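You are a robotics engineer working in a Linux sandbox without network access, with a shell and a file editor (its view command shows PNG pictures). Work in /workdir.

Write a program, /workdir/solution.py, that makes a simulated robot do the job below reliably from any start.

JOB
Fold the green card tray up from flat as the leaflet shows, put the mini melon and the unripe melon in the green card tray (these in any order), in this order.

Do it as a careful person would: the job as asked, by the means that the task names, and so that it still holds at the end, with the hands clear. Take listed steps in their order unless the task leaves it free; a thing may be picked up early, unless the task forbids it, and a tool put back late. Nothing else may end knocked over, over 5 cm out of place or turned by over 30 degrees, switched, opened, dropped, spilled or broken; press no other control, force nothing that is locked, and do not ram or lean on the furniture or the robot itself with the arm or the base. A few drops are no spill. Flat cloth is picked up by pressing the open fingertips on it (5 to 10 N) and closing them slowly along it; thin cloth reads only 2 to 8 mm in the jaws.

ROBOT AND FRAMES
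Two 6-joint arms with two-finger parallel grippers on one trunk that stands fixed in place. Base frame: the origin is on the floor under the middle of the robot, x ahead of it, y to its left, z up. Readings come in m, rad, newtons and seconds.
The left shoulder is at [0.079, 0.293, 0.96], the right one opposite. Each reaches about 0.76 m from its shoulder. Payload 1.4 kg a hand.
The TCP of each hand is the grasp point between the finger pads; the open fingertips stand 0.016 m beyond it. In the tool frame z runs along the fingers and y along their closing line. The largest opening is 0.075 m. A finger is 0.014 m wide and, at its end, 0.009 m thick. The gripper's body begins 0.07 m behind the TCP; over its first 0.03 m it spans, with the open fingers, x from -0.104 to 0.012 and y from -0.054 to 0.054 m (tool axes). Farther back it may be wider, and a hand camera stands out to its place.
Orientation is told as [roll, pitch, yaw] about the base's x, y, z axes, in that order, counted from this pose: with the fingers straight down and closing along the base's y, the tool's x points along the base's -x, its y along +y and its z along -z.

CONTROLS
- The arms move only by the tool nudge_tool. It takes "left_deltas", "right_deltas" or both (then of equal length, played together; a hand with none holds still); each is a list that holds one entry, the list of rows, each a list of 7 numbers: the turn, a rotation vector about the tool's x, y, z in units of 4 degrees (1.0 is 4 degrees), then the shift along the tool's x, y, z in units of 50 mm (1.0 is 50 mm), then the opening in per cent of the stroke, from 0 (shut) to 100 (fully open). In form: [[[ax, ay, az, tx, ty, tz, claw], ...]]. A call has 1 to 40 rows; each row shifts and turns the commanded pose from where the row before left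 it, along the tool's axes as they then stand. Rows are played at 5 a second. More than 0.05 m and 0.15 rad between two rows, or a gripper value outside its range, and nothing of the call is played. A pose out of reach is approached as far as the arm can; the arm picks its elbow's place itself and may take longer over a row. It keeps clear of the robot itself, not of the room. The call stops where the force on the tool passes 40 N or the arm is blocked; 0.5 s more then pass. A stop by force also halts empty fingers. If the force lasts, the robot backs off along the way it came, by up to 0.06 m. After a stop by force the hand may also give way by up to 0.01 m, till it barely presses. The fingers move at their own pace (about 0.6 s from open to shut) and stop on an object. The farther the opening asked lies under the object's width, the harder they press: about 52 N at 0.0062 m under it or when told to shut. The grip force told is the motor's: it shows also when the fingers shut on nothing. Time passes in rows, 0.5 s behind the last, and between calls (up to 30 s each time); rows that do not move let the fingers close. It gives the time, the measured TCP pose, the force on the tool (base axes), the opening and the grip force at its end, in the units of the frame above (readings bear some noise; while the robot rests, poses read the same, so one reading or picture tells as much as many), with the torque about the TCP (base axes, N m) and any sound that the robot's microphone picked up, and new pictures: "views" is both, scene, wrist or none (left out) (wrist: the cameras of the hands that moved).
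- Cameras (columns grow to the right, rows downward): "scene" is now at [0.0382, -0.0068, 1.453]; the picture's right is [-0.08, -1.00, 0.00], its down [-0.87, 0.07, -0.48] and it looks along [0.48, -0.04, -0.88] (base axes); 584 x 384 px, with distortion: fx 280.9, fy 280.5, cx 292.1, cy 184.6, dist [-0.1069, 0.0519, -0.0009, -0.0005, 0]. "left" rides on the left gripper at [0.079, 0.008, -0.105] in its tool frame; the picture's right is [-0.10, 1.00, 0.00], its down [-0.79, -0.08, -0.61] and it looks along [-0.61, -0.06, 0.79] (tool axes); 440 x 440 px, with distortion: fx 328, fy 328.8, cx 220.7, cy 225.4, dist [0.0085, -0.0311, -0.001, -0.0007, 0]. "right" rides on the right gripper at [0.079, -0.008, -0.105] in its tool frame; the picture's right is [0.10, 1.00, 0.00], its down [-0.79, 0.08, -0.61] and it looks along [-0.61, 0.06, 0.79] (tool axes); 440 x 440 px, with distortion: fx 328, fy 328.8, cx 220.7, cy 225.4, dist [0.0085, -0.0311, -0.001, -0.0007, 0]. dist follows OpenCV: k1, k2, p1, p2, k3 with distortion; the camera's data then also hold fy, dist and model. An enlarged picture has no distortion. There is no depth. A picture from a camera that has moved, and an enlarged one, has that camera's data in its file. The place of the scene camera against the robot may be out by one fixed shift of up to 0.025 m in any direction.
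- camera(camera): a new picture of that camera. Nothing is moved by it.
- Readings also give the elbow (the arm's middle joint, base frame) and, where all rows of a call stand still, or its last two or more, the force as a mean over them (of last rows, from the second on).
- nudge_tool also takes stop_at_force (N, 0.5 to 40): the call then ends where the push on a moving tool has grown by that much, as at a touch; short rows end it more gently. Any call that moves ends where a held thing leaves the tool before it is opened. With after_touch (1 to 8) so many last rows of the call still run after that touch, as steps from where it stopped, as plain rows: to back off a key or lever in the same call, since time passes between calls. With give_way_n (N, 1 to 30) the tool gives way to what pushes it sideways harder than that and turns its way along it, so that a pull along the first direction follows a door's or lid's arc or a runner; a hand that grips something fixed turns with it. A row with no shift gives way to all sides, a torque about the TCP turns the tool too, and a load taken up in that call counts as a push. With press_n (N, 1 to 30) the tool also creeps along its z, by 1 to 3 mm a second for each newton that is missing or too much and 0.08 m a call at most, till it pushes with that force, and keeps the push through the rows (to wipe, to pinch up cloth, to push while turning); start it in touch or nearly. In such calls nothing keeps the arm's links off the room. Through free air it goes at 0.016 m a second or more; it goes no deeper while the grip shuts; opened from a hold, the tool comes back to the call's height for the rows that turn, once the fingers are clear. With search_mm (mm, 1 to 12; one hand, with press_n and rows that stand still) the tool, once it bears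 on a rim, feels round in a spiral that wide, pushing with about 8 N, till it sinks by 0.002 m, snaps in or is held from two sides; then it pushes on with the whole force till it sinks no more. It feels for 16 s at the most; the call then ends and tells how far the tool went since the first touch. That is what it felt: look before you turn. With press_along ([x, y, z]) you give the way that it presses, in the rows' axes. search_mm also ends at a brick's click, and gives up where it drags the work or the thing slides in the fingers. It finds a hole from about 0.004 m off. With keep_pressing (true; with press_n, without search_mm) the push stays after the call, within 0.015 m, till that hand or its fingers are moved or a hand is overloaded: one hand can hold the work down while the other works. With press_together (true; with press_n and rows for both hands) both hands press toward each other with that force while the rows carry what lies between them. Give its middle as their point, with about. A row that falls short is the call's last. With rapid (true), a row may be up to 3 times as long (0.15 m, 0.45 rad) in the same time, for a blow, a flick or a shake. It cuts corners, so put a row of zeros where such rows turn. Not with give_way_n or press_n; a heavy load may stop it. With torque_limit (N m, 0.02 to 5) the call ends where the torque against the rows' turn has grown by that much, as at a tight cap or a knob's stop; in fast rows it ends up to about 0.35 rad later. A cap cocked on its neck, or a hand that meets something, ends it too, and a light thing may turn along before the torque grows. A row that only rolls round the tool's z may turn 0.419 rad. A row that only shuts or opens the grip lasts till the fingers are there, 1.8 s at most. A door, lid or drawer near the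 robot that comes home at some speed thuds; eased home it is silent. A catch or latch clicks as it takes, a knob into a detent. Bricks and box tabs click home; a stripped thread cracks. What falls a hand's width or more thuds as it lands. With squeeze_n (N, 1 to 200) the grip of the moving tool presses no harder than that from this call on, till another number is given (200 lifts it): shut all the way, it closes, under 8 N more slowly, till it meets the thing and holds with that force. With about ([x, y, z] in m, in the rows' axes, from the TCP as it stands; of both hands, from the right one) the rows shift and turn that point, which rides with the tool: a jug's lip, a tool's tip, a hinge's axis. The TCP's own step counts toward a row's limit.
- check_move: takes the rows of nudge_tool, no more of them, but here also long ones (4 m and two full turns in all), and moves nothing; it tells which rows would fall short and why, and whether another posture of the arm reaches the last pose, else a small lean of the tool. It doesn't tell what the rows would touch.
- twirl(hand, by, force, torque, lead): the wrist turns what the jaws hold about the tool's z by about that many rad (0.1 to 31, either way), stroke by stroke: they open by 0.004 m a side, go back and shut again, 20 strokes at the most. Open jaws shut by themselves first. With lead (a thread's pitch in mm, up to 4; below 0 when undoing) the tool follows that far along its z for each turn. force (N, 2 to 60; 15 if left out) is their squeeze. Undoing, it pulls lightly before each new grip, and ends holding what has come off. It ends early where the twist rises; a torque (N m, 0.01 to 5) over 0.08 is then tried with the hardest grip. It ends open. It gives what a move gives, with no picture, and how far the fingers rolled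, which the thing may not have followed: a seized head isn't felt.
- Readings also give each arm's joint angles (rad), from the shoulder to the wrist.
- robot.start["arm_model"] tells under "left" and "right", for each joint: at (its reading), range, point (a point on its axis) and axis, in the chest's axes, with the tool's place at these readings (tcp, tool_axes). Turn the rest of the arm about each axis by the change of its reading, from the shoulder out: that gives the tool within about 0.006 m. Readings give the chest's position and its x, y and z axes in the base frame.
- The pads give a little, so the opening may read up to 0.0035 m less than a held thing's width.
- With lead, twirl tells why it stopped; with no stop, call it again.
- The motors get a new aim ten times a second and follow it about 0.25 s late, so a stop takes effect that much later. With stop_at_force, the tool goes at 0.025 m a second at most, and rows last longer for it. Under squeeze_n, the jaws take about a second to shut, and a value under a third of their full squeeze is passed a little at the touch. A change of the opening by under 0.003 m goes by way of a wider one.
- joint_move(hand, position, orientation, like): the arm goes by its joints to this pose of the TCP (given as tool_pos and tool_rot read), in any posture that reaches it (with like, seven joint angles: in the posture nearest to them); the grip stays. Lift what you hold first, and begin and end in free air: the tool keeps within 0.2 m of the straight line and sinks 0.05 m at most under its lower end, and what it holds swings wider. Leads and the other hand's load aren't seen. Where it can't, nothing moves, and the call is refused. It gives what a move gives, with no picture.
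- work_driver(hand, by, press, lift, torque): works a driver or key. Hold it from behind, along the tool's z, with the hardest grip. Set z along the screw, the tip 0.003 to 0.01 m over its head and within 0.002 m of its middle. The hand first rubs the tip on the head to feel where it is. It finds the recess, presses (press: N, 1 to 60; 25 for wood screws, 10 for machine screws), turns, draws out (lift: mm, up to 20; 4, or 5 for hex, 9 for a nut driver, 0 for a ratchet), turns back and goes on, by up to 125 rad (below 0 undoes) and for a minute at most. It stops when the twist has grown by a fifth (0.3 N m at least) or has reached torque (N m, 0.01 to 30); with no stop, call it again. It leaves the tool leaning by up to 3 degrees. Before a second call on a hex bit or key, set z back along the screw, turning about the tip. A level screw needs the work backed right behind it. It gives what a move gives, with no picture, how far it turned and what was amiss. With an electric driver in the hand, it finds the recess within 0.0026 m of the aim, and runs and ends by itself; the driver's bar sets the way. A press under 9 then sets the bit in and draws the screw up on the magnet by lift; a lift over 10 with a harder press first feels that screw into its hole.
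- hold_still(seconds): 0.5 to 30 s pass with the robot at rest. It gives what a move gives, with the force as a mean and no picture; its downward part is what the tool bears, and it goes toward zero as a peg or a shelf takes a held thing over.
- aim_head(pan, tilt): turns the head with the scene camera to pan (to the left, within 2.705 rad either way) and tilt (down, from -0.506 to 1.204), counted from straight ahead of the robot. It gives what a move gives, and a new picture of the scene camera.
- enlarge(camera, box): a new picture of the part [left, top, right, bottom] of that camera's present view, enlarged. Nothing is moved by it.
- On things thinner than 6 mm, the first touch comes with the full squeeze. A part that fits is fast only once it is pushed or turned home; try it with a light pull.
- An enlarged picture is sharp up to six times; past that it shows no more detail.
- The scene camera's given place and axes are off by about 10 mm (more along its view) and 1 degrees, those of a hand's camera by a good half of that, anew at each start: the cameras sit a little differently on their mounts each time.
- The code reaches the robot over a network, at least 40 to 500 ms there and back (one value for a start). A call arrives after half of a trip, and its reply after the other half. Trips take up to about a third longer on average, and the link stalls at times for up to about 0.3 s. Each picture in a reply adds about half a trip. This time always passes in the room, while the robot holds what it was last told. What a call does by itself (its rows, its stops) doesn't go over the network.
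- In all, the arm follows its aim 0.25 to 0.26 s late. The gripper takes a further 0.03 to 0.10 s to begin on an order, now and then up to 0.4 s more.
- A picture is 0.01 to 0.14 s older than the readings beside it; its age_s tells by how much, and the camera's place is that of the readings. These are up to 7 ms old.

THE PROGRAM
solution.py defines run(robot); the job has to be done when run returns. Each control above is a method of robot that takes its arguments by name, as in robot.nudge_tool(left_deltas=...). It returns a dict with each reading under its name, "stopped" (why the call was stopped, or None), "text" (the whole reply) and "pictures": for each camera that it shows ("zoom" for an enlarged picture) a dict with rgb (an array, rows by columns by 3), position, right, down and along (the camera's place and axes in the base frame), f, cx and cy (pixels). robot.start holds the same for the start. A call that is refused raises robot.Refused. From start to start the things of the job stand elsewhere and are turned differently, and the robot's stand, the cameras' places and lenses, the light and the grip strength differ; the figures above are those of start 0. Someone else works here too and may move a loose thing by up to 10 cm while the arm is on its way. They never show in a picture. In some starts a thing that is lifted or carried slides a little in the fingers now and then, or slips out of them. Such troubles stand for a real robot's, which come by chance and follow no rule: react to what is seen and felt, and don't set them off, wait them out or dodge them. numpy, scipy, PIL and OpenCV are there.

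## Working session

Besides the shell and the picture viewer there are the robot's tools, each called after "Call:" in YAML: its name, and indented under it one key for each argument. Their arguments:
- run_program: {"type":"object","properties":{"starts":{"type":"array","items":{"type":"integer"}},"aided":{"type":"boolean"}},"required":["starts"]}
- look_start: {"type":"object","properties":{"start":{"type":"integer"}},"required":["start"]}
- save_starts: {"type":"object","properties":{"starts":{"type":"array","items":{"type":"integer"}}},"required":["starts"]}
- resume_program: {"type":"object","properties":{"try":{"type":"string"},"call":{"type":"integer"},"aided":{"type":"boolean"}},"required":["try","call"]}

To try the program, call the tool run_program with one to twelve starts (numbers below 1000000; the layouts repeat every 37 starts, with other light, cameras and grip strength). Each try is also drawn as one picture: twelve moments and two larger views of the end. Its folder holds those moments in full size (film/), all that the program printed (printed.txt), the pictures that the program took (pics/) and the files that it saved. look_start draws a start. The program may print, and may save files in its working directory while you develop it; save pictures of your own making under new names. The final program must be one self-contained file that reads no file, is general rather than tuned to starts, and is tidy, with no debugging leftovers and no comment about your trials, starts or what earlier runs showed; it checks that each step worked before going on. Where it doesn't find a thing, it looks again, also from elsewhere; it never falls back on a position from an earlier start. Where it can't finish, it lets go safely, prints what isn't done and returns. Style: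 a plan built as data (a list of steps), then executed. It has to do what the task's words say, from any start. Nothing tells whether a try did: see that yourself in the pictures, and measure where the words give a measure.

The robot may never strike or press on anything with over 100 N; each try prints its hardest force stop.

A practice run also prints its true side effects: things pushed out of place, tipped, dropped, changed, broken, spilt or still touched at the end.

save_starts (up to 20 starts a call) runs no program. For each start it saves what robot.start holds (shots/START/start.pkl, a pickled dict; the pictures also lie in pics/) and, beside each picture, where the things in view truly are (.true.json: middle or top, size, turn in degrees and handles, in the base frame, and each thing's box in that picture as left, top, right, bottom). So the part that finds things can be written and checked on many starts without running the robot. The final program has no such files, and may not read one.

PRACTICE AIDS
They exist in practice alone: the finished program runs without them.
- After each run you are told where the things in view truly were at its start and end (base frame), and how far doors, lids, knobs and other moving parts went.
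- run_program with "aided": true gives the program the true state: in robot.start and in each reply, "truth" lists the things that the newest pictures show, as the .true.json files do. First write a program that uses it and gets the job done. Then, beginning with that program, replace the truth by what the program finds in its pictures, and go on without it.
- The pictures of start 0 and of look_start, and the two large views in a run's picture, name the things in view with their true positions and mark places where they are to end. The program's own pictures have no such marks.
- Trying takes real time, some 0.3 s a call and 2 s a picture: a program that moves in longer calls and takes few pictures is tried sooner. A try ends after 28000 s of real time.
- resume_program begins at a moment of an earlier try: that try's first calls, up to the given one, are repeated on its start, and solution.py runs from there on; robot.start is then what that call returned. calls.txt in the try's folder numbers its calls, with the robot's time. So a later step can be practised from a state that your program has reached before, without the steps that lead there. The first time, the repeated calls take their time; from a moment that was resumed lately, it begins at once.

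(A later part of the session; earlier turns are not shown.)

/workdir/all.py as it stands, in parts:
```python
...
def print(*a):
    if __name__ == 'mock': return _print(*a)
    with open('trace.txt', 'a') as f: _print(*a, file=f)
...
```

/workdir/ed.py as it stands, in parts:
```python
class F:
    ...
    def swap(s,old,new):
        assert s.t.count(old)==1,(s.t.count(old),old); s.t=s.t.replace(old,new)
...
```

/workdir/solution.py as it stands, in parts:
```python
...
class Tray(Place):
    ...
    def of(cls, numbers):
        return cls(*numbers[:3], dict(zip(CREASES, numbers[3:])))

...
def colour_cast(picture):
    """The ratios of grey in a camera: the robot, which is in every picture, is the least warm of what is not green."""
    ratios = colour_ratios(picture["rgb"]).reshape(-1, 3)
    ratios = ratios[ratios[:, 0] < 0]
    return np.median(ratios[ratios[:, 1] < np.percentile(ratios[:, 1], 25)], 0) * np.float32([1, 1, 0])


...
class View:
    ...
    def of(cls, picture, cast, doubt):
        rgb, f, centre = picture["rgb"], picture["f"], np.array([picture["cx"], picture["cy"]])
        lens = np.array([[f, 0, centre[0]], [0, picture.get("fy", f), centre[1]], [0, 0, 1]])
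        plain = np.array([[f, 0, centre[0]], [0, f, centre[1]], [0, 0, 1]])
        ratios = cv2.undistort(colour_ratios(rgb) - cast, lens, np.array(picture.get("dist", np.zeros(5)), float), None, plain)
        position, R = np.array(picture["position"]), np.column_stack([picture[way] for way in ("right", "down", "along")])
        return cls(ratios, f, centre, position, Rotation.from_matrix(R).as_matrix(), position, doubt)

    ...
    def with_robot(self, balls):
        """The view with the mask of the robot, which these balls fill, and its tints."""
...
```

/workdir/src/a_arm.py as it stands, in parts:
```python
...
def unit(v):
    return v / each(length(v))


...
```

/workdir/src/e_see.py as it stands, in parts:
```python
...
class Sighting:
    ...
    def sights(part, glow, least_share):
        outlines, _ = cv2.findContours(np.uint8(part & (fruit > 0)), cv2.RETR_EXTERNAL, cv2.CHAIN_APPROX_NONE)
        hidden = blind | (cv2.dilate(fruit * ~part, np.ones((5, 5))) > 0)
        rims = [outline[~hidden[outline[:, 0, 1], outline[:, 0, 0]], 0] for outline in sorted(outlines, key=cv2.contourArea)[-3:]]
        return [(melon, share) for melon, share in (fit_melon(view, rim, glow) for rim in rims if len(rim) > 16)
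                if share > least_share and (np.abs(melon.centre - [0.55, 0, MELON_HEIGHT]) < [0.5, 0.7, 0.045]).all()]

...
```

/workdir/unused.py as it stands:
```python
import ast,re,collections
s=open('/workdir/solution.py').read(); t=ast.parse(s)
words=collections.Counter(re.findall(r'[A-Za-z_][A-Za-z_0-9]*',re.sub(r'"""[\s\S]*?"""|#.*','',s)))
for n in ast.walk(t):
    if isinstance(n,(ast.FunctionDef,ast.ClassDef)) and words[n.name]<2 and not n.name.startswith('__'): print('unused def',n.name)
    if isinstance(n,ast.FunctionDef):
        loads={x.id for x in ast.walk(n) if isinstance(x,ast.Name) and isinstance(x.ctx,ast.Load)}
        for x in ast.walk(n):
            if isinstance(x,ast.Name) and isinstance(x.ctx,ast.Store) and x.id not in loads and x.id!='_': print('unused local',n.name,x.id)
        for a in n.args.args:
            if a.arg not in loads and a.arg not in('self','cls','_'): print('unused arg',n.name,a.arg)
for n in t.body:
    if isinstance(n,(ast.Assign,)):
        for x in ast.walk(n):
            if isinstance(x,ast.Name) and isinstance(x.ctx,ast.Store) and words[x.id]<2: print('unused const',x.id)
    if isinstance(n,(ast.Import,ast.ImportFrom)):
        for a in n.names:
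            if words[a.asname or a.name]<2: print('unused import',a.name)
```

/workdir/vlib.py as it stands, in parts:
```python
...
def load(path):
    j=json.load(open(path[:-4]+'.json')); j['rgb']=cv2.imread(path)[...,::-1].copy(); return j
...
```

```bash
cd /workdir && ls && cat final.sh && diff -r src old/src_064; cmp solution.py old/final_064.py && echo same
```

```text
__pycache__
a.txt
all.py
b.txt
body.py
cmap.py
col.py
crop.py
dev.py
e1.py
e10.py
e11.py
e2.py
e3.py
e4.py
e5.py
e6.py
e7.py
e8.py
e80.py
e81.py
e9.py
ed.py
ed18.py
ed19.py
ed22.py
ed23.py
errs.pkl
final.sh
geo.py
leaf.pkl
lib0.py
m1.out
m13.txt
m14.txt
mk.sh
mock.out
mock.py
mock2.py
mock_all.txt
mont.py
mounts.pkl
mounts_old.pkl
old
p.out
pics
runs
sh.py
shots
sol_full.py
solution.py
src
st.py
start0
surveys
t.py
t1.py
t10.py
t11.py
t12.py
t13.py
t14.py
t15.py
t16.py
t17.py
t18.py
t19.py
t2.py
t20.py
t21.py
t22.py
t23.py
t24.py
t25.py
t26.py
t27.py
t28.py
t29.py
t3.py
t30.py
t31.py
t32.py
t33.py
t34.py
t35.py
t36.py
t37.py
t38.py
t39.py
t4.py
t40.py
t41.py
t42.py
t43.py
t44.py
t45.py
t46.py
t5.py
t50.py
t51.py
t52.py
t53.py
t54.py
t55.py
t56.py
t57.py
t58.py
t59.py
t6.py
t60.py
t61.py
t62.py
t63.py
t64.py
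t65.py
t66.py
t67.py
t68.py
t69.py
t7.py
t70.py
t71.py
t72.py
t73.py
t74.out
t74.py
t75.py
t76.py
t77.out
t77.py
t78.py
t79.py
t8.py
t80.py
t81.py
t9.py
tab.py
tabs.pkl
taus.npy
top.py
top.txt
tr.py
tr.sh
tr2.py
unused.py
v
vlib.py
#!/bin/bash
cd /workdir; cat src/*.py | sed -E '/^ *(self|job)\.note\(/d; /^ *job\.begin\(/d; s/JOB\(robot\)/Job(robot)/; s/except Moved as trouble:/except Moved:/' > solution.py; python3 -m py_compile solution.py
diff -r src/e_see.py old/src_064/e_see.py
377,379c377,378
< def unripe_maps(view, fruit):
<     """The part of the fruit that is the unripe melon: all that its green patches span, for its stripes and ends are yellow.
<     Seen end on it may look only half green, so the blobs that do are given too."""
---
> def unripe_map(view, fruit):
>     """The part of the fruit that is the unripe melon: all that its green patches span, for its stripes and ends are yellow."""
383c382
<     spanned, half_green = np.zeros((2, *fruit.shape), bool)
---
>     spanned = np.zeros(fruit.shape, np.uint8)
386c385
<             hull = cv2.fillConvexPoly(np.zeros(fruit.shape, np.uint8), cv2.convexHull(cv2.findNonZero(np.uint8(green & blob))), 1) > 0
---
>             hull = cv2.fillConvexPoly(np.zeros_like(spanned), cv2.convexHull(cv2.findNonZero(np.uint8(green & blob))), 1)
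388,389c387
<             half_green |= blob & (0.35 < hull[blob].mean() <= 0.8)
<     return spanned, half_green
---
>     return spanned > 0
395c393
<     green, half_green = unripe_maps(view, fruit)
---
>     green = unripe_map(view, fruit)
397,400c395,398
< 
<     def sights(part, glow, least_share):
<         outlines, _ = cv2.findContours(np.uint8(part & (fruit > 0)), cv2.RETR_EXTERNAL, cv2.CHAIN_APPROX_NONE)
<         hidden = blind | (cv2.dilate(fruit * ~part, np.ones((5, 5))) > 0)
---
>     found = {}
>     for name, kind, glow in zip(MELONS, (~green, green), (0.0, -1.2)):
>         outlines, _ = cv2.findContours(np.uint8(kind & (fruit > 0)), cv2.RETR_EXTERNAL, cv2.CHAIN_APPROX_NONE)
>         hidden = blind | (cv2.dilate(fruit * ~kind, np.ones((5, 5))) > 0)
402,411c400,404
<         return [(melon, share) for melon, share in (fit_melon(view, rim, glow) for rim in rims if len(rim) > 16)
<                 if share > least_share and (np.abs(melon.centre - [0.55, 0, MELON_HEIGHT]) < [0.5, 0.7, 0.045]).all()]
< 
<     found = zip(MELONS, (sights(~green, 0.0, 0.45), sights(green, -1.2, 0.45) + sights(half_green, -1.2, 0.75)))
<     return {name: max(options, key=lambda sight: sight[1] * view.project(sight[0].centre)[1]) for name, options in found if options}
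< 
< 
< def fills(view, melon):
<     """Whether fruit fills the place where a view should show this melon."""
<     return sample(fruit_map(view), view.project(melon.centre + 0.017 * np.array([ALL_WAYS, -ALL_WAYS]))[0]).mean() > 0.8
---
>         sights = [fit_melon(view, rim, glow) for rim in rims if len(rim) > 16]
>         if sights := [(melon, share) for melon, share in sights
>                       if share > 0.45 and (np.abs(melon.centre - [0.55, 0, MELON_HEIGHT]) < [0.5, 0.7, 0.045]).all()]:
>             found[name] = max(sights, key=lambda sight: sight[1] * view.project(sight[0].centre)[1])
>     return found
diff -r src/f_steps.py old/src_064/f_steps.py
570,574c570,573
<         """Looks at a melon with the hand's camera; if it is not about where it was, the hand goes back.
<         Where its outline is not made out, it is enough that it fills its place."""
<         planned, view = self.melons[name], self.eyes.hand(arm)
<         near = [melon for melon, _ in find_melons(view).values() if length(melon.centre - planned.centre) < 0.06]
<         seen = min(near or [planned] * int(fills(view, planned)), key=lambda melon: length(melon.centre - planned.centre), default=None)
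---
>         """Looks at a melon with the hand's camera, and gives how far that shifts it; if it is not about where it was, the hand goes back."""
>         planned = self.melons[name]
>         seen = min((melon for melon, _ in find_melons(self.eyes.hand(arm)).values()),
>                    key=lambda melon: length(melon.centre - planned.centre), default=None)
578a578
>         return seen.centre - planned.centre
same
```

```bash
cd /workdir && grep -n "ALL_WAYS" src/*.py && wc -l src/*.py solution.py && cat t80.py
```

```text
src/e_see.py:411:    return sample(fruit_map(view), view.project(melon.centre + 0.017 * np.array([ALL_WAYS, -ALL_WAYS]))[0]).mean() > 0.8
src/f_steps.py:11:ALL_WAYS = unit(np.array([way for way in product((-1, 0, 1), (-1, 0, 1), (0, 1)) if any(way)]))
src/f_steps.py:152:            options = joints_for(arm, chain(arm, way[-1])[0].shifted(0.015 * ALL_WAYS))
   234 src/a_arm.py
   113 src/b_tray.py
   107 src/c_rig.py
   542 src/d_plan.py
   539 src/e_see.py
   689 src/f_steps.py
   151 src/g_run.py
  2352 solution.py
  4727 total
import os; os.environ['OMP_NUM_THREADS']=os.environ['OPENBLAS_NUM_THREADS']='1'
from vlib import *
cv2.setNumThreads(1)
import builtins; pr=builtins.print
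O={'__name__':'mock'}; exec(compile(open('old/final_064.py').read(),'old','exec'),O)
def one(d):
    casts={c:colour_cast(load(f'{d}/pics/000_{c}.png')) for c in ('left','right','scene')}; out=[]; n=0; fl=[]
    files=sorted(f for f in glob.glob(d+'/pics/*.png') if 'zoom' not in f)
    if '340' in d: files=files[-8:]
    for f in files[:10]*('340' not in d)+files[-26:]:
        c=f.split('_')[-1][:-4]; v=View.of(load(f),casts[c],np.array([.004]*3+[.02]*3)).with_robot(np.array([[0,0,5,.01]]))
        n+=1
        if not unripe_maps(v,fruit_map(v))[1].any(): continue
        a,b=O['find_melons'](v),find_melons(v); F=lambda r:{k[0]:(m.centre.round(3).tolist(),round(np.degrees(m.yaw))%180,round(float(s),2)) for k,(m,s) in r.items()}
        out.append(f"   {f[-13:]} same" if F(a)==F(b) else f"   {f[-13:]} old {F(a)}\n          new {F(b)} fills {[bool(fills(v,b['unripe melon'][0].shifted(s*v.R[:,0]))) for s in (0,.008,.016,.025)]}")
    return f'{d} {n} same {sum("same" in o for o in out)}\n'+''.join(o+'\n' for o in out if 'same' not in o)
from multiprocessing import Pool
for o in Pool(2).imap(one,sorted(glob.glob('runs/064_*'))+sorted(glob.glob('runs/062_*'))): pr(o,end='',flush=True)
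```

```bash
cd /workdir && sed -n 1,30p src/a_arm.py && sed -n 1,20p src/f_steps.py && sed -n 1,20p src/e_see.py && sed -n 345,415p src/e_see.py && sed -n 540,689p src/f_steps.py && grep -n "look_closely" src/*.py
```

```text
"""Folds a roll-end card tray up from its flat blank and puts two melons into it."""
from collections import Counter, defaultdict
from contextlib import suppress
from dataclasses import dataclass, field, replace
from functools import partial
from itertools import islice, product
from typing import Callable

import cv2
import numpy as np
from scipy.optimize import least_squares
from scipy.spatial.transform import Rotation

# ------------------------------------------------------------------ geometry
# Vectors lie along an array's last axis, so most functions here take one item or many.

UP = np.array([0.0, 0.0, 1.0])
TOOL_DOWN = np.diag([-1.0, 1.0, -1.0])
TABLE = 0.740


class StepFailed(Exception):
    """A step could not be carried out."""


def each(values):
    """Numbers, made ready to scale as many vectors."""
    return np.asarray(values)[..., None]


# ------------------------------------------------------------------ doing the steps

DRAG_FORCE, FOLD_FORCES, RIM_FORCE = 10, (16, 24), 18
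LIGHT_SQUEEZE, MELON_SQUEEZE, FULL_SQUEEZE = 14, 22, 200
TAB_SQUEEZES, TAB_DEPTHS, TAB_FORCE = (14, 8, 5, 11, 8, 6), (0.008, 0.013, 0.018), 22
GRASP_DEPTHS = [(0, 0), (0.005, 0), (0.01, 0), (0.004, 0.008), (0.008, 0.008), (0.004, 0.015), (0.008, 0.015), (0.008, 0.022), (0.012, 0.022)]
CREASE_SECONDS, LOOKOUT, LAY_REACH, HOPELESS = 8, 0.15, 0.535, 7
SPACINGS = (0.022, 0.004, -0.012, -0.036)  # between the card and other things; below zero they are nudged a little
LEAST_SPACING = {Melon: 0.004, Rest: -0.012, Leaflet: -0.036}
WALL_NAMES, END_NAMES = {-1: "near", 1: "far"}, {-1: "left", 1: "right"}
ALL_WAYS = unit(np.array([way for way in product((-1, 0, 1), (-1, 0, 1), (0, 1)) if any(way)]))
PARKED = {arm: np.array([swing, -0.05, 1.45, 1.4, np.pi / 2, 0.0]) for arm, swing in zip(ARMS, (-0.4, 0.05))}


class Moved(StepFailed):
    """A thing is no longer where the stroke was planned for."""


def parked(arm, swing=None):
    """A pose high up and out of the way. The right arm stays in front of its shoulder: the table may end at a wall there."""
# ------------------------------------------------------------------ seeing

GREEN, WARM = 0.11, 0.2  # log colour ratios, against grey, from which a pixel is card or else table and cut edge
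AREA_OF_A_POINT = 8e-5  # so much green area counts like one point of border
MELONS = ("mini melon", "unripe melon")
MELON_HEIGHT = TABLE + 0.031
CUT_EDGES = {"wall": (1,), "ear": (0, 1, 2, 3), "outer": (0, 2), "strip": (0, 2), "inner": (0, 1, 2)}
CREASE_RANGES = {"wall": (0, 97, 4), "ear": (-44, 105, 4), "outer": (0, 71, 5), "inner": (-5, 126, 5)}  # at rest, but for a closed end
PENNED_EAR = (84, 105, 4)  # behind a raised outer wall


def colour_ratios(rgb):
    """Per pixel, in logarithms: green over red, red over blue, and brightness."""
    red, green, blue = np.moveaxis(np.log(cv2.GaussianBlur(rgb.astype(np.float32), (0, 0), 0.8) + 6), -1, 0)
    return np.dstack([green - red, red - blue, green])


def colour_cast(picture):
    """The ratios of grey in a camera: the robot, which is in every picture, is the least warm of what is not green."""
    ratios = colour_ratios(picture["rgb"]).reshape(-1, 3)
    maps = []
    for view in views:
        greenness, warmth, brightness = np.moveaxis(view.ratios, -1, 0)
        table = (greenness < 0) & (warmth > 1.5 * WARM)
        paper = (warmth < WARM / 2) & (brightness > np.median(brightness[table]) - 0.1)
        drawn = cv2.dilate(np.uint8((greenness > GREEN) & (cv2.blur(np.float32(paper), (31, 31)) > 0.15)), np.ones((5, 5))) > 0
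        maps.append((view, np.float32(np.where(drawn, 1.5, 0.5 * paper * ~view.robot - table))))
    (x, y, yaw), _ = best_placing(points, np.where(inside, 1.0, -1.0), maps, (0.55, 0.1, 0), (0.35, 0.55, 1.6))
    return Leaflet(np.array([x, y, TABLE]), heading(yaw))


def find_table(views, tray):
    """The outline of the table top as far as it is known: all between the patches that most views show in its warm colour,
    and what lies under the flat tray behind the straight front edge."""
    grid, votes = np.stack(np.meshgrid(np.arange(0.05, 0.9, 0.005), np.arange(-0.5, 0.6, 0.005), [TABLE]), -1)[:, :, 0], 0
    for view in views:
        pixels = view.project(grid)[0]
        warmth, shown = sample(view.ratios[..., 1], pixels), sample(np.float32(~view.robot), pixels) > 0.99
        usual = np.median(np.append(warmth[shown & (warmth > 1.5 * WARM)], 2 * WARM))
        votes = votes + shown * np.sign(0.3 * usual - np.abs(warmth - usual))
    seen = np.vstack([grid[cv2.morphologyEx(np.uint8(votes > 1), cv2.MORPH_OPEN, np.ones((5, 5))) > 0], tray.at(0, 0)])
    inward = max(heading(np.radians(np.arange(-60, 61, 2))),
                 key=lambda way: ((seen @ way < (seen @ way).min() + 0.012) & (seen[:, 0] > 0.27)).sum())
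    card = MODEL.place(MODEL.frames(tray), slice(None))[0]
    return cv2.convexHull(np.float32([*seen, *card[card @ inward > (seen @ inward).min()]])[:, :2].copy())


def fruit_map(view):
    greenness, warmth, _ = np.moveaxis(view.ratios, -1, 0)
    return cv2.morphologyEx(np.float32(greenness + warmth > 0.75), cv2.MORPH_OPEN, np.ones((3, 3)))


def unripe_maps(view, fruit):
    """The part of the fruit that is the unripe melon: all that its green patches span, for its stripes and ends are yellow.
    Seen end on it may look only half green, so the blobs that do are given too."""
    size = 2 * int(0.15 * np.sqrt(fruit.sum())) + 1
    green = (cv2.blur((view.ratios[..., 0] + 0.08) * fruit, (size, size)) > 0) & (fruit > 0)
    count, blobs = cv2.connectedComponents(np.uint8(fruit))
    spanned, half_green = np.zeros((2, *fruit.shape), bool)
    for blob in (blobs == label for label in range(1, count)):
        if green[blob].mean() > 0.08:
            hull = cv2.fillConvexPoly(np.zeros(fruit.shape, np.uint8), cv2.convexHull(cv2.findNonZero(np.uint8(green & blob))), 1) > 0
            spanned |= blob if hull[blob].mean() > 0.8 else hull
            half_green |= blob & (0.35 < hull[blob].mean() <= 0.8)
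    return spanned, half_green


def find_melons(view):
    """The melons that a view shows, by name, each with the share of its outline that is seen."""
    fruit = fruit_map(view)
    green, half_green = unripe_maps(view, fruit)
    blind = np.pad(view.robot[6:-6, 6:-6], 6, constant_values=True)

    def sights(part, glow, least_share):
        outlines, _ = cv2.findContours(np.uint8(part & (fruit > 0)), cv2.RETR_EXTERNAL, cv2.CHAIN_APPROX_NONE)
        hidden = blind | (cv2.dilate(fruit * ~part, np.ones((5, 5))) > 0)
        rims = [outline[~hidden[outline[:, 0, 1], outline[:, 0, 0]], 0] for outline in sorted(outlines, key=cv2.contourArea)[-3:]]
        return [(melon, share) for melon, share in (fit_melon(view, rim, glow) for rim in rims if len(rim) > 16)
                if share > least_share and (np.abs(melon.centre - [0.55, 0, MELON_HEIGHT]) < [0.5, 0.7, 0.045]).all()]

    found = zip(MELONS, (sights(~green, 0.0, 0.45), sights(green, -1.2, 0.45) + sights(half_green, -1.2, 0.75)))
    return {name: max(options, key=lambda sight: sight[1] * view.project(sight[0].centre)[1]) for name, options in found if options}


def fills(view, melon):
    """Whether fruit fills the place where a view should show this melon."""
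    return sample(fruit_map(view), view.project(melon.centre + 0.017 * np.array([ALL_WAYS, -ALL_WAYS]))[0]).mean() > 0.8


def fit_melon(view, rim, glow):
    """The lying melon whose outline runs through the rim's pixels; by its colour it looks about glow pixels larger than it is."""
            self.held = None
        return bool(self.held) and self.held.arm == arm

    def carries(self, name):
        return any(map(self.holds, ARMS)) and self.held.name == name

    def in_tray(self, name):
        return name in self.melons and (np.abs(self.tray.local(self.melons[name].centre)) < [HALF_LENGTH - 0.02, HALF_WIDTH - 0.012, 0.055]).all()

    def from_melon_arm(self, point):
        """How far a point is from the shoulder that is nearest to the melons."""
        spot = self.rest.at(0, 0) if self.rest else point
        return length((point - min(ARM_BASE.values(), key=lambda base: length(base - spot)))[:2])

    def bring_tray(self, _):
        """Slides the folded tray to where the arm that takes the melons reaches all of its floor."""
        places = sorted(self.places_around(),
                        key=lambda place: max(self.from_melon_arm(place.at(0, 0)), LAY_REACH - 0.025) + 0.3 * place.distance_to(self.tray))
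        self.drag(next(filter(self.may_stand, places), self.tray))

    def way_to_roll(self, name):
        """The way in which a melon that is too far for a sure grip comes nearer by rolling, but not off its rest."""
        if not (melon := self.melons.get(name)) or self.in_tray(name):
            return None
        way = min((heading(melon.yaw + side * np.pi / 2) for side in SIDES), key=lambda way: melon.shifted(way * 0.06).beyond_reach())
        gain = melon.beyond_reach() - melon.shifted(way * 0.06).beyond_reach()
        at_edge = self.rest and self.rest.bears(melon) and (self.rest.at(0, 0) - melon.centre) @ way < -0.028
        return None if at_edge or melon.beyond_reach() < -gain / 5 else way

    def look_closely(self, name, arm, within, retreat):
        """Looks at a melon with the hand's camera; if it is not about where it was, the hand goes back.
        Where its outline is not made out, it is enough that it fills its place."""
        planned, view = self.melons[name], self.eyes.hand(arm)
        near = [melon for melon, _ in find_melons(view).values() if length(melon.centre - planned.centre) < 0.06]
        seen = min(near or [planned] * int(fills(view, planned)), key=lambda melon: length(melon.centre - planned.centre), default=None)
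        if not seen or length(seen.centre - planned.centre) > within:
            self.rig.move(arm, [retreat], step=0.015)
            raise Moved(f"the {name} is not where it was")
        self.melons[name] = seen

    def plan_at(self, name, makers, arms, like=None):
        """The best of some strokes at a melon, where the hand's readings would have it; best with the tool's axes like these.
        If there is none, the arm may pass closer to the leaflet."""
        def choice(arm, maker):
            stroke = maker(melon.shifted(-self.eyes.hand_error(arm)), arm).unlike(self.spurned)
            return arm, stroke if like is None else stroke.tolled(lambda R: 5 * squared_turn(R, like))

        melon = self.melons[name]
        ground = Ground(melon.centre[2] - self.eyes.hand_error(arms[0])[2] - 0.031)
        for give in (0.0, 0.014):
            obstacles = [ground, self.tray, replace(self.leaflet, give=give), *self.obstacles(melon, self.rest, self.leaflet)]
            posture = plan_alone([choice(arm, maker) for arm in arms for maker in makers], obstacles)[1]
            if posture and (like is None or squared_turn(posture.R, like) < 0.5):
                return posture
        return None

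    def roll_melon(self, step):
        """Rolls a far melon a little nearer; the next rail of the rest stops it."""
        rig, name = self.rig, step.melon
        self.let_go()
        self.find_melon(name)
        if (way := self.way_to_roll(name)) is None:
            return
        makers = [partial(melon_roll, way=way, over=over) for over in (0.02, 0.014, 0.008, 0.002)]
        if not (posture := self.plan_at(name, makers, ARMS)):
            raise StepFailed(f"no hand can reach over the {name}")
        arm, lookout = posture.arm, posture.pose(0)
        self.travel(arm, lookout, 0.28)
        self.look_closely(name, arm, 0.05, lookout)
        posture = self.plan_at(name, makers, [arm], posture.R) or posture
        rig.move(arm, [lookout.opened(0.0)] * 3 + [posture.pose(1)], step=0.015)
        rig.move(arm, posture.aims()[1:], step=0.005)
        self.note("rolled", arm)
        rig.move(arm, [posture.pose(-1).shifted(UP * 0.03)], step=0.012)
        self.travel(arm, parked(arm), 0.28)
        self.find_melon(name)

    def pick_melon(self, step):
        """Closes in on a melon in stages, looking at it anew at each."""
        rig, name = self.rig, step.melon
        self.let_go()
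        self.find_melon(name)
        if self.in_tray(name):
            return
        makers = [partial(melon_grasp, short=short, back=back) for short, back in GRASP_DEPTHS]
        if not (posture := self.plan_at(name, makers, ARMS)):
            raise StepFailed(f"no hand can reach the {name}")
        arm, self.tried = posture.arm, [posture.R]
        self.travel(arm, posture.pose(0))
        for stage in (1, 2, 3):
            self.look_closely(name, arm, 0.06 / stage, posture.pose(0))
            posture = self.plan_at(name, makers, [arm], posture.R) or posture
            lag, free = rig.told[arm].p - rig.pose(arm).p, rig.load(arm)
            rig.move(arm, [posture.pose(index).shifted(lag) for index in (stage - 1, stage)], step=0.013 - 0.003 * stage)
            self.note(f"stage {stage} lag {(lag * 1e3).round()} now {((posture.pose(stage).p - rig.pose(arm).p) @ posture.R * 1e3).round()}", arm)
        if length(posture.pose(3).p - rig.pose(arm).p) > 0.011:
            rig.move(arm, [posture.pose(1)], step=0.01)
            raise StepFailed(f"the fingers did not get round the {name}")
        if rig.load(arm) > free + 4:
            lag = lag + UP * 0.008
            rig.move(arm, [posture.pose(3).shifted(lag)])
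        grip = posture.pose(-1).shifted(lag)
        rig.move(arm, [grip], step=0.002)
        rig.move(arm, [grip.opened(0.0)] * 5, squeeze_n=MELON_SQUEEZE)
        melon = self.melons.pop(name)
        axis, offset = heading(melon.yaw) @ posture.R, (melon.centre - self.eyes.hand_error(arm) - posture.pose(-1).p) @ posture.R
        self.held = Held(name, arm, rig.pose(arm).opening, offset * [1, 0, 1], np.arctan(axis[2] / axis[0]))
        self.note("gripped", arm)
        self.rise(arm, 0.05)
        self.note("risen", arm)
        if not self.holds(arm):
            raise StepFailed(f"the {name} is not in the jaws")

    def lay_melon(self, _):
        """Sets the held melon down on the tray's floor, and looks whether it lies there."""
        rig, held, arm = self.rig, self.held, self.held.arm
        others = [melon for name, melon in self.melons.items() if self.in_tray(name)]
        makers = [partial(melon_lay, held=held, spin=spin, others=others) for spin in np.arange(18) * np.pi / 9]
        (_, posture), maker = min(((plan_alone([(arm, maker(self.tray))], self.obstacles()), maker) for maker in makers),
                                  key=lambda option: option[0][0])
        if posture is None:
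            raise StepFailed("the hand cannot get into the tray")
        self.make_way(arm, posture.ends())
        posture = self.line_up(posture, maker)
        pose = posture.pose(-1)
        self.descend(arm, pose.shifted(UP * 0.03).opened(0.0))
        height = rig.touch_down(arm, pose.opened(0.0), 0.023)
        posture = posture.shifted(UP * ((height or rig.pose(arm).p[2]) - pose.p[2]))
        self.note(f"laid {posture.shift[2] * 1e3:.0f}", arm)
        pose = posture.pose(-1)
        rig.move(arm, [pose.opened(0.0)] + [pose.opened(held.width + more) for more in (0.004, 0.008, 0.014)], squeeze_n=FULL_SQUEEZE)
        self.held = None
        rig.move(arm, [posture.pose(0)], step=0.012)
        self.look_back(arm)
        self.find_melon(held.name)

    # ---- the last look

    def review(self, _):
        """Looks the finished work over, and tells what is amiss with it."""
        unheard = [end for end in SIDES if self.clicks[end] < 2]
        self.inspect(list(product(("outer", "inner"), unheard)))
        self.note_melons([self.eyes.scene()])
        faults = [f"the {END_NAMES[end]} end does not look closed" for end in SIDES if not self.tray.closed(end)]
        faults += [f"the tabs of the {END_NAMES[end]} end were not heard to click home" for end in unheard]
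        faults += [f"the {name} is not in the tray" for name in MELONS if not self.in_tray(name)]
        print(f"Not done: {'; '.join(faults)}." if faults else "The tray is folded and both melons are in it.")
        self.reviewed = True


src/f_steps.py:569:    def look_closely(self, name, arm, within, retreat):
src/f_steps.py:608:        self.look_closely(name, arm, 0.05, lookout)
src/f_steps.py:630:            self.look_closely(name, arm, 0.06 / stage, posture.pose(0))
```

```bash
cd /workdir && sed -n 30,50p src/a_arm.py && python3 - <<'E'
from ed import F
with F('src/e_see.py') as f:
    f.swap("sights(half_green, -1.2, 0.75)","sights(half_green, -1.2, 0.8)")
    f.swap('PENNED_EAR = (84, 105, 4)  # behind a raised outer wall\n','PENNED_EAR = (84, 105, 4)  # behind a raised outer wall\nALL_WAYS = unit(np.array([way for way in product((-1, 0, 1), (-1, 0, 1), (0, 1)) if any(way)]))\n')
with F('src/f_steps.py') as f:
    f.swap("ALL_WAYS = unit(np.array([way for way in product((-1, 0, 1), (-1, 0, 1), (0, 1)) if any(way)]))\n","")
E
./final.sh && python3 unused.py; grep -n "ALL_WAYS" solution.py; cp solution.py old/final_065.py; cp -r src old/src_065; cat t81.py | head -30; grep -n "note(\|begin(\|open(\|imwrite\|truth" solution.py
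```

```text
def dot(a, b):
    return (a * b).sum(-1)


def length(v):
    return np.linalg.norm(v, axis=-1)


def unit(v):
    return v / each(length(v))


def turn(vector):
    """Rotation matrix of a rotation vector."""
    return cv2.Rodrigues(np.asarray(vector, float))[0]


def turn_vector(matrix):
    return Rotation.from_matrix(matrix).as_rotvec()

unused def run
1006:ALL_WAYS = unit(np.array([way for way in product((-1, 0, 1), (-1, 0, 1), (0, 1)) if any(way)]))
1408:    return sample(fruit_map(view), view.project(melon.centre + 0.017 * np.array([ALL_WAYS, -ALL_WAYS]))[0]).mean() > 0.8
1687:            options = joints_for(arm, chain(arm, way[-1])[0].shifted(0.015 * ALL_WAYS))
from vlib import *
d='runs/064_start337/pics/'; cast=colour_cast(load(d+'000_right.png')); ims=[];ms=[]
for n in (471,473,475,521):
    p=load(d+f'{n}_right.png'); v=View.of(p,cast,np.array([.004]*3+[.02]*3)).with_robot(np.array([[0,0,5,.01]]))
    fruit=fruit_map(v); green,half=unripe_maps(v,fruit)
    im=picture_of(v); ims.append(im.copy()); im[(fruit>0)&green]=(0,255,0); im[(fruit>0)&~green]=(0,255,255); ms.append(im)
montage(ims+ms,4)
```

```bash
cd /workdir && timeout 120 python3 - <<'E'
import glob
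from vlib import *
O={'__name__':'mock'}; exec(compile(open('solution.py').read(),'sol','exec'),O)
d='runs/064_start340'
casts={c:colour_cast(load(f'{d}/pics/000_{c}.png')) for c in ('left','right','scene')}
for f in sorted(f for f in glob.glob(d+'/pics/*.png') if 'zoom' not in f)[-8:]:
    c=f.split('_')[-1][:-4]; v=O['View'].of(load(f),casts[c],np.array([.004]*3+[.02]*3)).with_robot(np.array([[0,0,5,.01]]))
    r=O['find_melons'](v)
    print(f[-14:],{k:(m.centre.round(3).tolist(),round(float(s),2),bool(O['fills'](v,m))) for k,(m,s) in r.items()})
E
```

```text
/795_scene.png {'mini melon': ([0.772, -0.125, 0.777], 1.0, True), 'unripe melon': ([0.732, -0.034, 0.781], 1.0, True)}
/797_right.png {'mini melon': ([0.766, -0.155, 0.754], 0.93, True), 'unripe melon': ([0.729, -0.059, 0.752], 0.99, True)}
/799_right.png {'mini melon': ([0.77, -0.159, 0.756], 0.86, True), 'unripe melon': ([0.732, -0.061, 0.754], 0.99, True)}
/801_right.png {'mini melon': ([0.772, -0.16, 0.757], 0.72, True), 'unripe melon': ([0.737, -0.058, 0.755], 1.0, True)}
/804_scene.png {'mini melon': ([0.772, -0.124, 0.777], 1.0, True), 'unripe melon': ([0.732, -0.034, 0.781], 1.0, True)}
/806_right.png {'mini melon': ([0.768, -0.156, 0.754], 0.91, True), 'unripe melon': ([0.73, -0.06, 0.753], 1.0, True)}
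/808_right.png {'mini melon': ([0.77, -0.159, 0.756], 0.88, True), 'unripe melon': ([0.733, -0.061, 0.754], 0.99, True)}
/810_right.png {'mini melon': ([0.77, -0.158, 0.758], 0.71, True), 'unripe melon': ([0.736, -0.057, 0.756], 1.0, True)}
```

Call:
run_program:
  starts: [340,348,349,350,351,352,353,354,355,356,357,358]

```text
start 340: the program ran to its end; ended at 1088 s after 544 calls; force stops 0; side effects: none; picture: runs/065_start340/film.png
truly, at the start (base frame, m): green card tray middle [0.395, 0.134, 0.741], turned -67.0 degrees; mini melon middle [0.755, -0.154, 0.772], turned 23.0 degrees; green card tray inside top [0.399, 0.135, 0.743], turned -67.0 degrees; unripe melon middle [0.719, -0.062, 0.772], turned -157.0 degrees; green card tray front wall middle [0.303, 0.094, 0.741], turned to 0.0 degrees (shut 90.0, open 0.0); green card tray left front ear middle [0.244, 0.233, 0.741], turned to 0.0 degrees (shut 90.0, open 0.0); green card tray left outer wall middle [0.334, 0.276, 0.741], turned to 0.0 degrees (shut 90.0, open 0.0); green card tray left wall top middle [0.32, 0.308, 0.741], turned to 0.0 degrees (shut 90.0, open 0.0); green card tray left inner wall middle [0.306, 0.339, 0.741], turned to 0.0 degrees (shut 90.0, open 0.0); green card tray back wall middle [0.488, 0.174, 0.741], turned to 0.0 degrees (shut 90.0, open 0.0); green card tray left back ear middle [0.426, 0.312, 0.741], turned to 0.0 degrees (shut 90.0, open 0.0); green card tray right front ear middle [0.364, -0.045, 0.741], turned to 0.0 degrees (shut 90.0, open 0.0); green card tray right outer wall middle [0.457, -0.009, 0.741], turned to 0.0 degrees (shut 90.0, open 0.0); green card tray right wall top middle [0.471, -0.041, 0.741], turned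 to 0.0 degrees (shut 90.0, open 0.0); green card tray right back ear middle [0.546, 0.034, 0.741], turned to 0.0 degrees (shut 90.0, open 0.0); green card tray right inner wall middle [0.484, -0.072, 0.741], turned to 0.0 degrees (shut 90.0, open 0.0)
truly, at the end (base frame, m): green card tray middle [0.413, 0.08, 0.741], turned -93.0 degrees; mini melon middle [0.402, 0.128, 0.77], turned 22.0 degrees; green card tray inside top [0.417, 0.08, 0.743], turned -93.0 degrees; unripe melon middle [0.398, 0.033, 0.77], turned 165.0 degrees; green card tray left wall top middle [0.42, 0.2, 0.805], turned to 85.8 degrees (shut 90.0, open 0.0); green card tray right wall top middle [0.407, -0.04, 0.804], turned to 92.7 degrees (shut 90.0, open 0.0); green card tray left outer wall middle [0.42, 0.204, 0.773], turned to 89.6 degrees (shut 90.0, open 0.0); green card tray left inner wall middle [0.42, 0.197, 0.774], turned to 93.6 degrees (shut 90.0, open 0.0); green card tray right outer wall middle [0.407, -0.043, 0.773], turned to 89.6 degrees (shut 90.0, open 0.0); green card tray right inner wall middle [0.407, -0.036, 0.773], turned to 86.7 degrees (shut 90.0, open 0.0); leaflet middle [0.665, 0.374, 0.873], turned -45.0 degrees; green card tray front wall middle [0.345, 0.084, 0.773], turned to 91.2 degrees (shut 90.0, open 0.0)
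truly, parts that move: green card tray front wall turns from 90 (shut) to 0 (open) degrees: 0 at the start, 0 to 159.4 on the way, 91.2 at the end; green card tray left front ear turns from 90 (shut) to 0 (open) degrees: 0 at the start, -73 to 157.7 on the way, 89.6 at the end; green card tray left outer wall turns from 90 (shut) to 0 (open) degrees: 0 at the start, -0.4 to 90.5 on the way, 89.6 at the end; green card tray left wall top turns from 90 (shut) to 0 (open) degrees: 0 at the start, -0.7 to 98.1 on the way, 85.8 at the end; green card tray left inner wall turns from 90 (shut) to 0 (open) degrees: 0 at the start, -0.4 to 109.6 on the way, 93.6 at the end; green card tray back wall turns from 90 (shut) to 0 (open) degrees: 0 at the start, 0 to 158.8 on the way, 91.1 at the end; green card tray left back ear turns from 90 (shut) to 0 (open) degrees: 0 at the start, -71 to 159.1 on the way, 89.6 at the end; green card tray right front ear turns from 90 (shut) to 0 (open) degrees: 0 at the start, -73 to 165.3 on the way, 89.6 at the end
The tray is folded and both melons are in it.

start 348: the program ran to its end; ended at 1704 s after 889 calls; force stops 2, the hardest at 40 N; side effects: none; picture: runs/065_start348/film.png
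truly, at the start (base frame, m): green card tray middle [0.472, 0.01, 0.741], turned -48.0 degrees; mini melon middle [0.646, -0.267, 0.772], turned -69.0 degrees; green card tray inside top [0.475, 0.012, 0.743], turned -48.0 degrees; unripe melon middle [0.739, -0.233, 0.772], turned 111.0 degrees; green card tray left front ear middle [0.297, 0.054, 0.741], turned to 0.0 degrees (shut 90.0, open 0.0); green card tray left wall top middle [0.344, 0.15, 0.741], turned to 0.0 degrees (shut 90.0, open 0.0); green card tray left inner wall middle [0.321, 0.175, 0.741], turned to 0.0 degrees (shut 90.0, open 0.0); green card tray left outer wall middle [0.368, 0.124, 0.741], turned to 0.0 degrees (shut 90.0, open 0.0); green card tray front wall middle [0.398, -0.058, 0.741], turned to 0.0 degrees (shut 90.0, open 0.0); green card tray left back ear middle [0.444, 0.188, 0.741], turned to 0.0 degrees (shut 90.0, open 0.0); green card tray back wall middle [0.547, 0.078, 0.741], turned to 0.0 degrees (shut 90.0, open 0.0); leaflet middle [0.5, 0.372, 0.873], turned -32.0 degrees; green card tray right front ear middle [0.501, -0.169, 0.741], turned to 0.0 degrees (shut 90.0, open 0.0); green card tray right outer wall middle [0.577, -0.105, 0.741], turned to 0.0 degrees (shut 90.0, open 0.0)
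truly, at the end (base frame, m): green card tray middle [0.398, 0.022, 0.741], turned -76.0 degrees; mini melon middle [0.393, 0.068, 0.77], turned 96.0 degrees; green card tray inside top [0.402, 0.023, 0.743], turned -76.0 degrees; unripe melon middle [0.416, -0.022, 0.77], turned 124.0 degrees; leaflet middle [0.5, 0.372, 0.873], turned -32.0 degrees; green card tray right wall top middle [0.428, -0.095, 0.804], turned to 93.9 degrees (shut 90.0, open 0.0); green card tray right front ear middle [0.39, -0.104, 0.773], turned to 89.6 degrees (shut 90.0, open 0.0); green card tray right outer wall middle [0.429, -0.098, 0.773], turned to 89.6 degrees (shut 90.0, open 0.0); green card tray right inner wall middle [0.427, -0.091, 0.773], turned to 85.4 degrees (shut 90.0, open 0.0); green card tray right back ear middle [0.467, -0.085, 0.774], turned to 89.6 degrees (shut 90.0, open 0.0); green card tray left wall top middle [0.368, 0.138, 0.805], turned to 85.9 degrees (shut 90.0, open 0.0); green card tray left outer wall middle [0.367, 0.141, 0.773], turned to 89.5 degrees (shut 90.0, open 0.0); green card tray left back ear middle [0.407, 0.148, 0.774], turned to 89.6 degrees (shut 90.0, open 0.0); green card tray left inner wall middle [0.369, 0.134, 0.774], turned to 93.4 degrees (shut 90.0, open 0.0); green card tray left front ear middle [0.331, 0.128, 0.773], turned to 89.6 degrees (shut 90.0, open 0.0); green card tray front wall middle [0.33, 0.004, 0.773], turned to 88.0 degrees (shut 90.0, open 0.0)
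truly, parts that move: green card tray left front ear turns from 90 (shut) to 0 (open) degrees: 0 at the start, -33.2 to 157.3 on the way, 89.6 at the end; green card tray left wall top turns from 90 (shut) to 0 (open) degrees: 0 at the start, 0 to 98.5 on the way, 85.9 at the end; green card tray left inner wall turns from 90 (shut) to 0 (open) degrees: 0 at the start, -0.4 to 110.3 on the way, 93.4 at the end; green card tray left outer wall turns from 90 (shut) to 0 (open) degrees: 0 at the start, 0 to 90.5 on the way, 89.5 at the end; green card tray front wall turns from 90 (shut) to 0 (open) degrees: 0 at the start, 0 to 148.2 on the way, 88 at the end; green card tray left back ear turns from 90 (shut) to 0 (open) degrees: 0 at the start, -30.5 to 155.4 on the way, 89.6 at the end; green card tray back wall turns from 90 (shut) to 0 (open) degrees: 0 at the start, 0 to 147.6 on the way, 85.3 at the end; green card tray right front ear turns from 90 (shut) to 0 (open) degrees: 0 at the start, -28.3 to 163.7 on the way, 89.6 at the end
Trouble in trying to turn in the near ear of the left end: the left hand was stopped: stopped in row 5 (left hand): the force on the tool passed its limit at 40 N (the readings are from after the stop); the commanded pose is now the measured one
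The tray is folded and both melons are in it.

start 349: the program ran to its end; ended at 1271 s after 570 calls; force stops 0; side effects: none; picture: runs/065_start349/film.png
truly, at the start (base frame, m): green card tray middle [0.316, 0.059, 0.742], turned -63.0 degrees; mini melon middle [0.622, -0.049, 0.773], turned 117.0 degrees; green card tray inside top [0.319, 0.061, 0.743], turned -63.0 degrees; unripe melon middle [0.533, -0.093, 0.773], turned -63.0 degrees; green card tray left outer wall middle [0.246, 0.198, 0.742], turned to -0.0 degrees (shut 90.0, open 0.0); green card tray left back ear middle [0.337, 0.239, 0.742], turned to 0.0 degrees (shut 90.0, open 0.0); green card tray back wall middle [0.406, 0.104, 0.742], turned to -0.0 degrees (shut 90.0, open 0.0); green card tray left wall top middle [0.231, 0.229, 0.742], turned to -0.0 degrees (shut 90.0, open 0.0); green card tray left front ear middle [0.159, 0.15, 0.741], turned to 0.0 degrees (shut 90.0, open 0.0); green card tray front wall middle [0.225, 0.014, 0.741], turned to 0.0 degrees (shut 90.0, open 0.0); green card tray left inner wall middle [0.215, 0.26, 0.742], turned to -0.0 degrees (shut 90.0, open 0.0); green card tray right outer wall middle [0.385, -0.079, 0.742], turned to -0.0 degrees (shut 90.0, open 0.0); green card tray right back ear middle [0.472, -0.031, 0.741], turned to -0.0 degrees (shut 90.0, open 0.0); green card tray right front ear middle [0.294, -0.12, 0.741], turned to -0.0 degrees (shut 90.0, open 0.0); green card tray right wall top middle [0.4, -0.111, 0.742], turned to -0.0 degrees (shut 90.0, open 0.0); green card tray right inner wall middle [0.416, -0.141, 0.742], turned to -0.0 degrees (shut 90.0, open 0.0)
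truly, at the end (base frame, m): green card tray middle [0.409, 0.027, 0.741], turned -105.0 degrees; mini melon middle [0.439, 0.087, 0.77], turned 47.0 degrees; green card tray inside top [0.413, 0.026, 0.743], turned -105.0 degrees; unripe melon middle [0.402, -0.025, 0.77], turned 94.0 degrees; leaflet middle [0.486, 0.476, 0.873], turned -41.0 degrees; green card tray right wall top middle [0.377, -0.089, 0.805], turned to 89.2 degrees (shut 90.0, open 0.0); green card tray right outer wall middle [0.376, -0.092, 0.773], turned to 89.6 degrees (shut 90.0, open 0.0); green card tray right inner wall middle [0.378, -0.085, 0.774], turned to 90.2 degrees (shut 90.0, open 0.0); green card tray right front ear middle [0.338, -0.078, 0.774], turned to 89.6 degrees (shut 90.0, open 0.0); green card tray left wall top middle [0.441, 0.143, 0.804], turned to 94.2 degrees (shut 90.0, open 0.0); green card tray left front ear middle [0.402, 0.154, 0.774], turned to 89.6 degrees (shut 90.0, open 0.0); green card tray left outer wall middle [0.441, 0.146, 0.773], turned to 89.6 degrees (shut 90.0, open 0.0); green card tray left inner wall middle [0.44, 0.14, 0.773], turned to 85.1 degrees (shut 90.0, open 0.0); green card tray back wall middle [0.475, 0.009, 0.773], turned to 91.0 degrees (shut 90.0, open 0.0)
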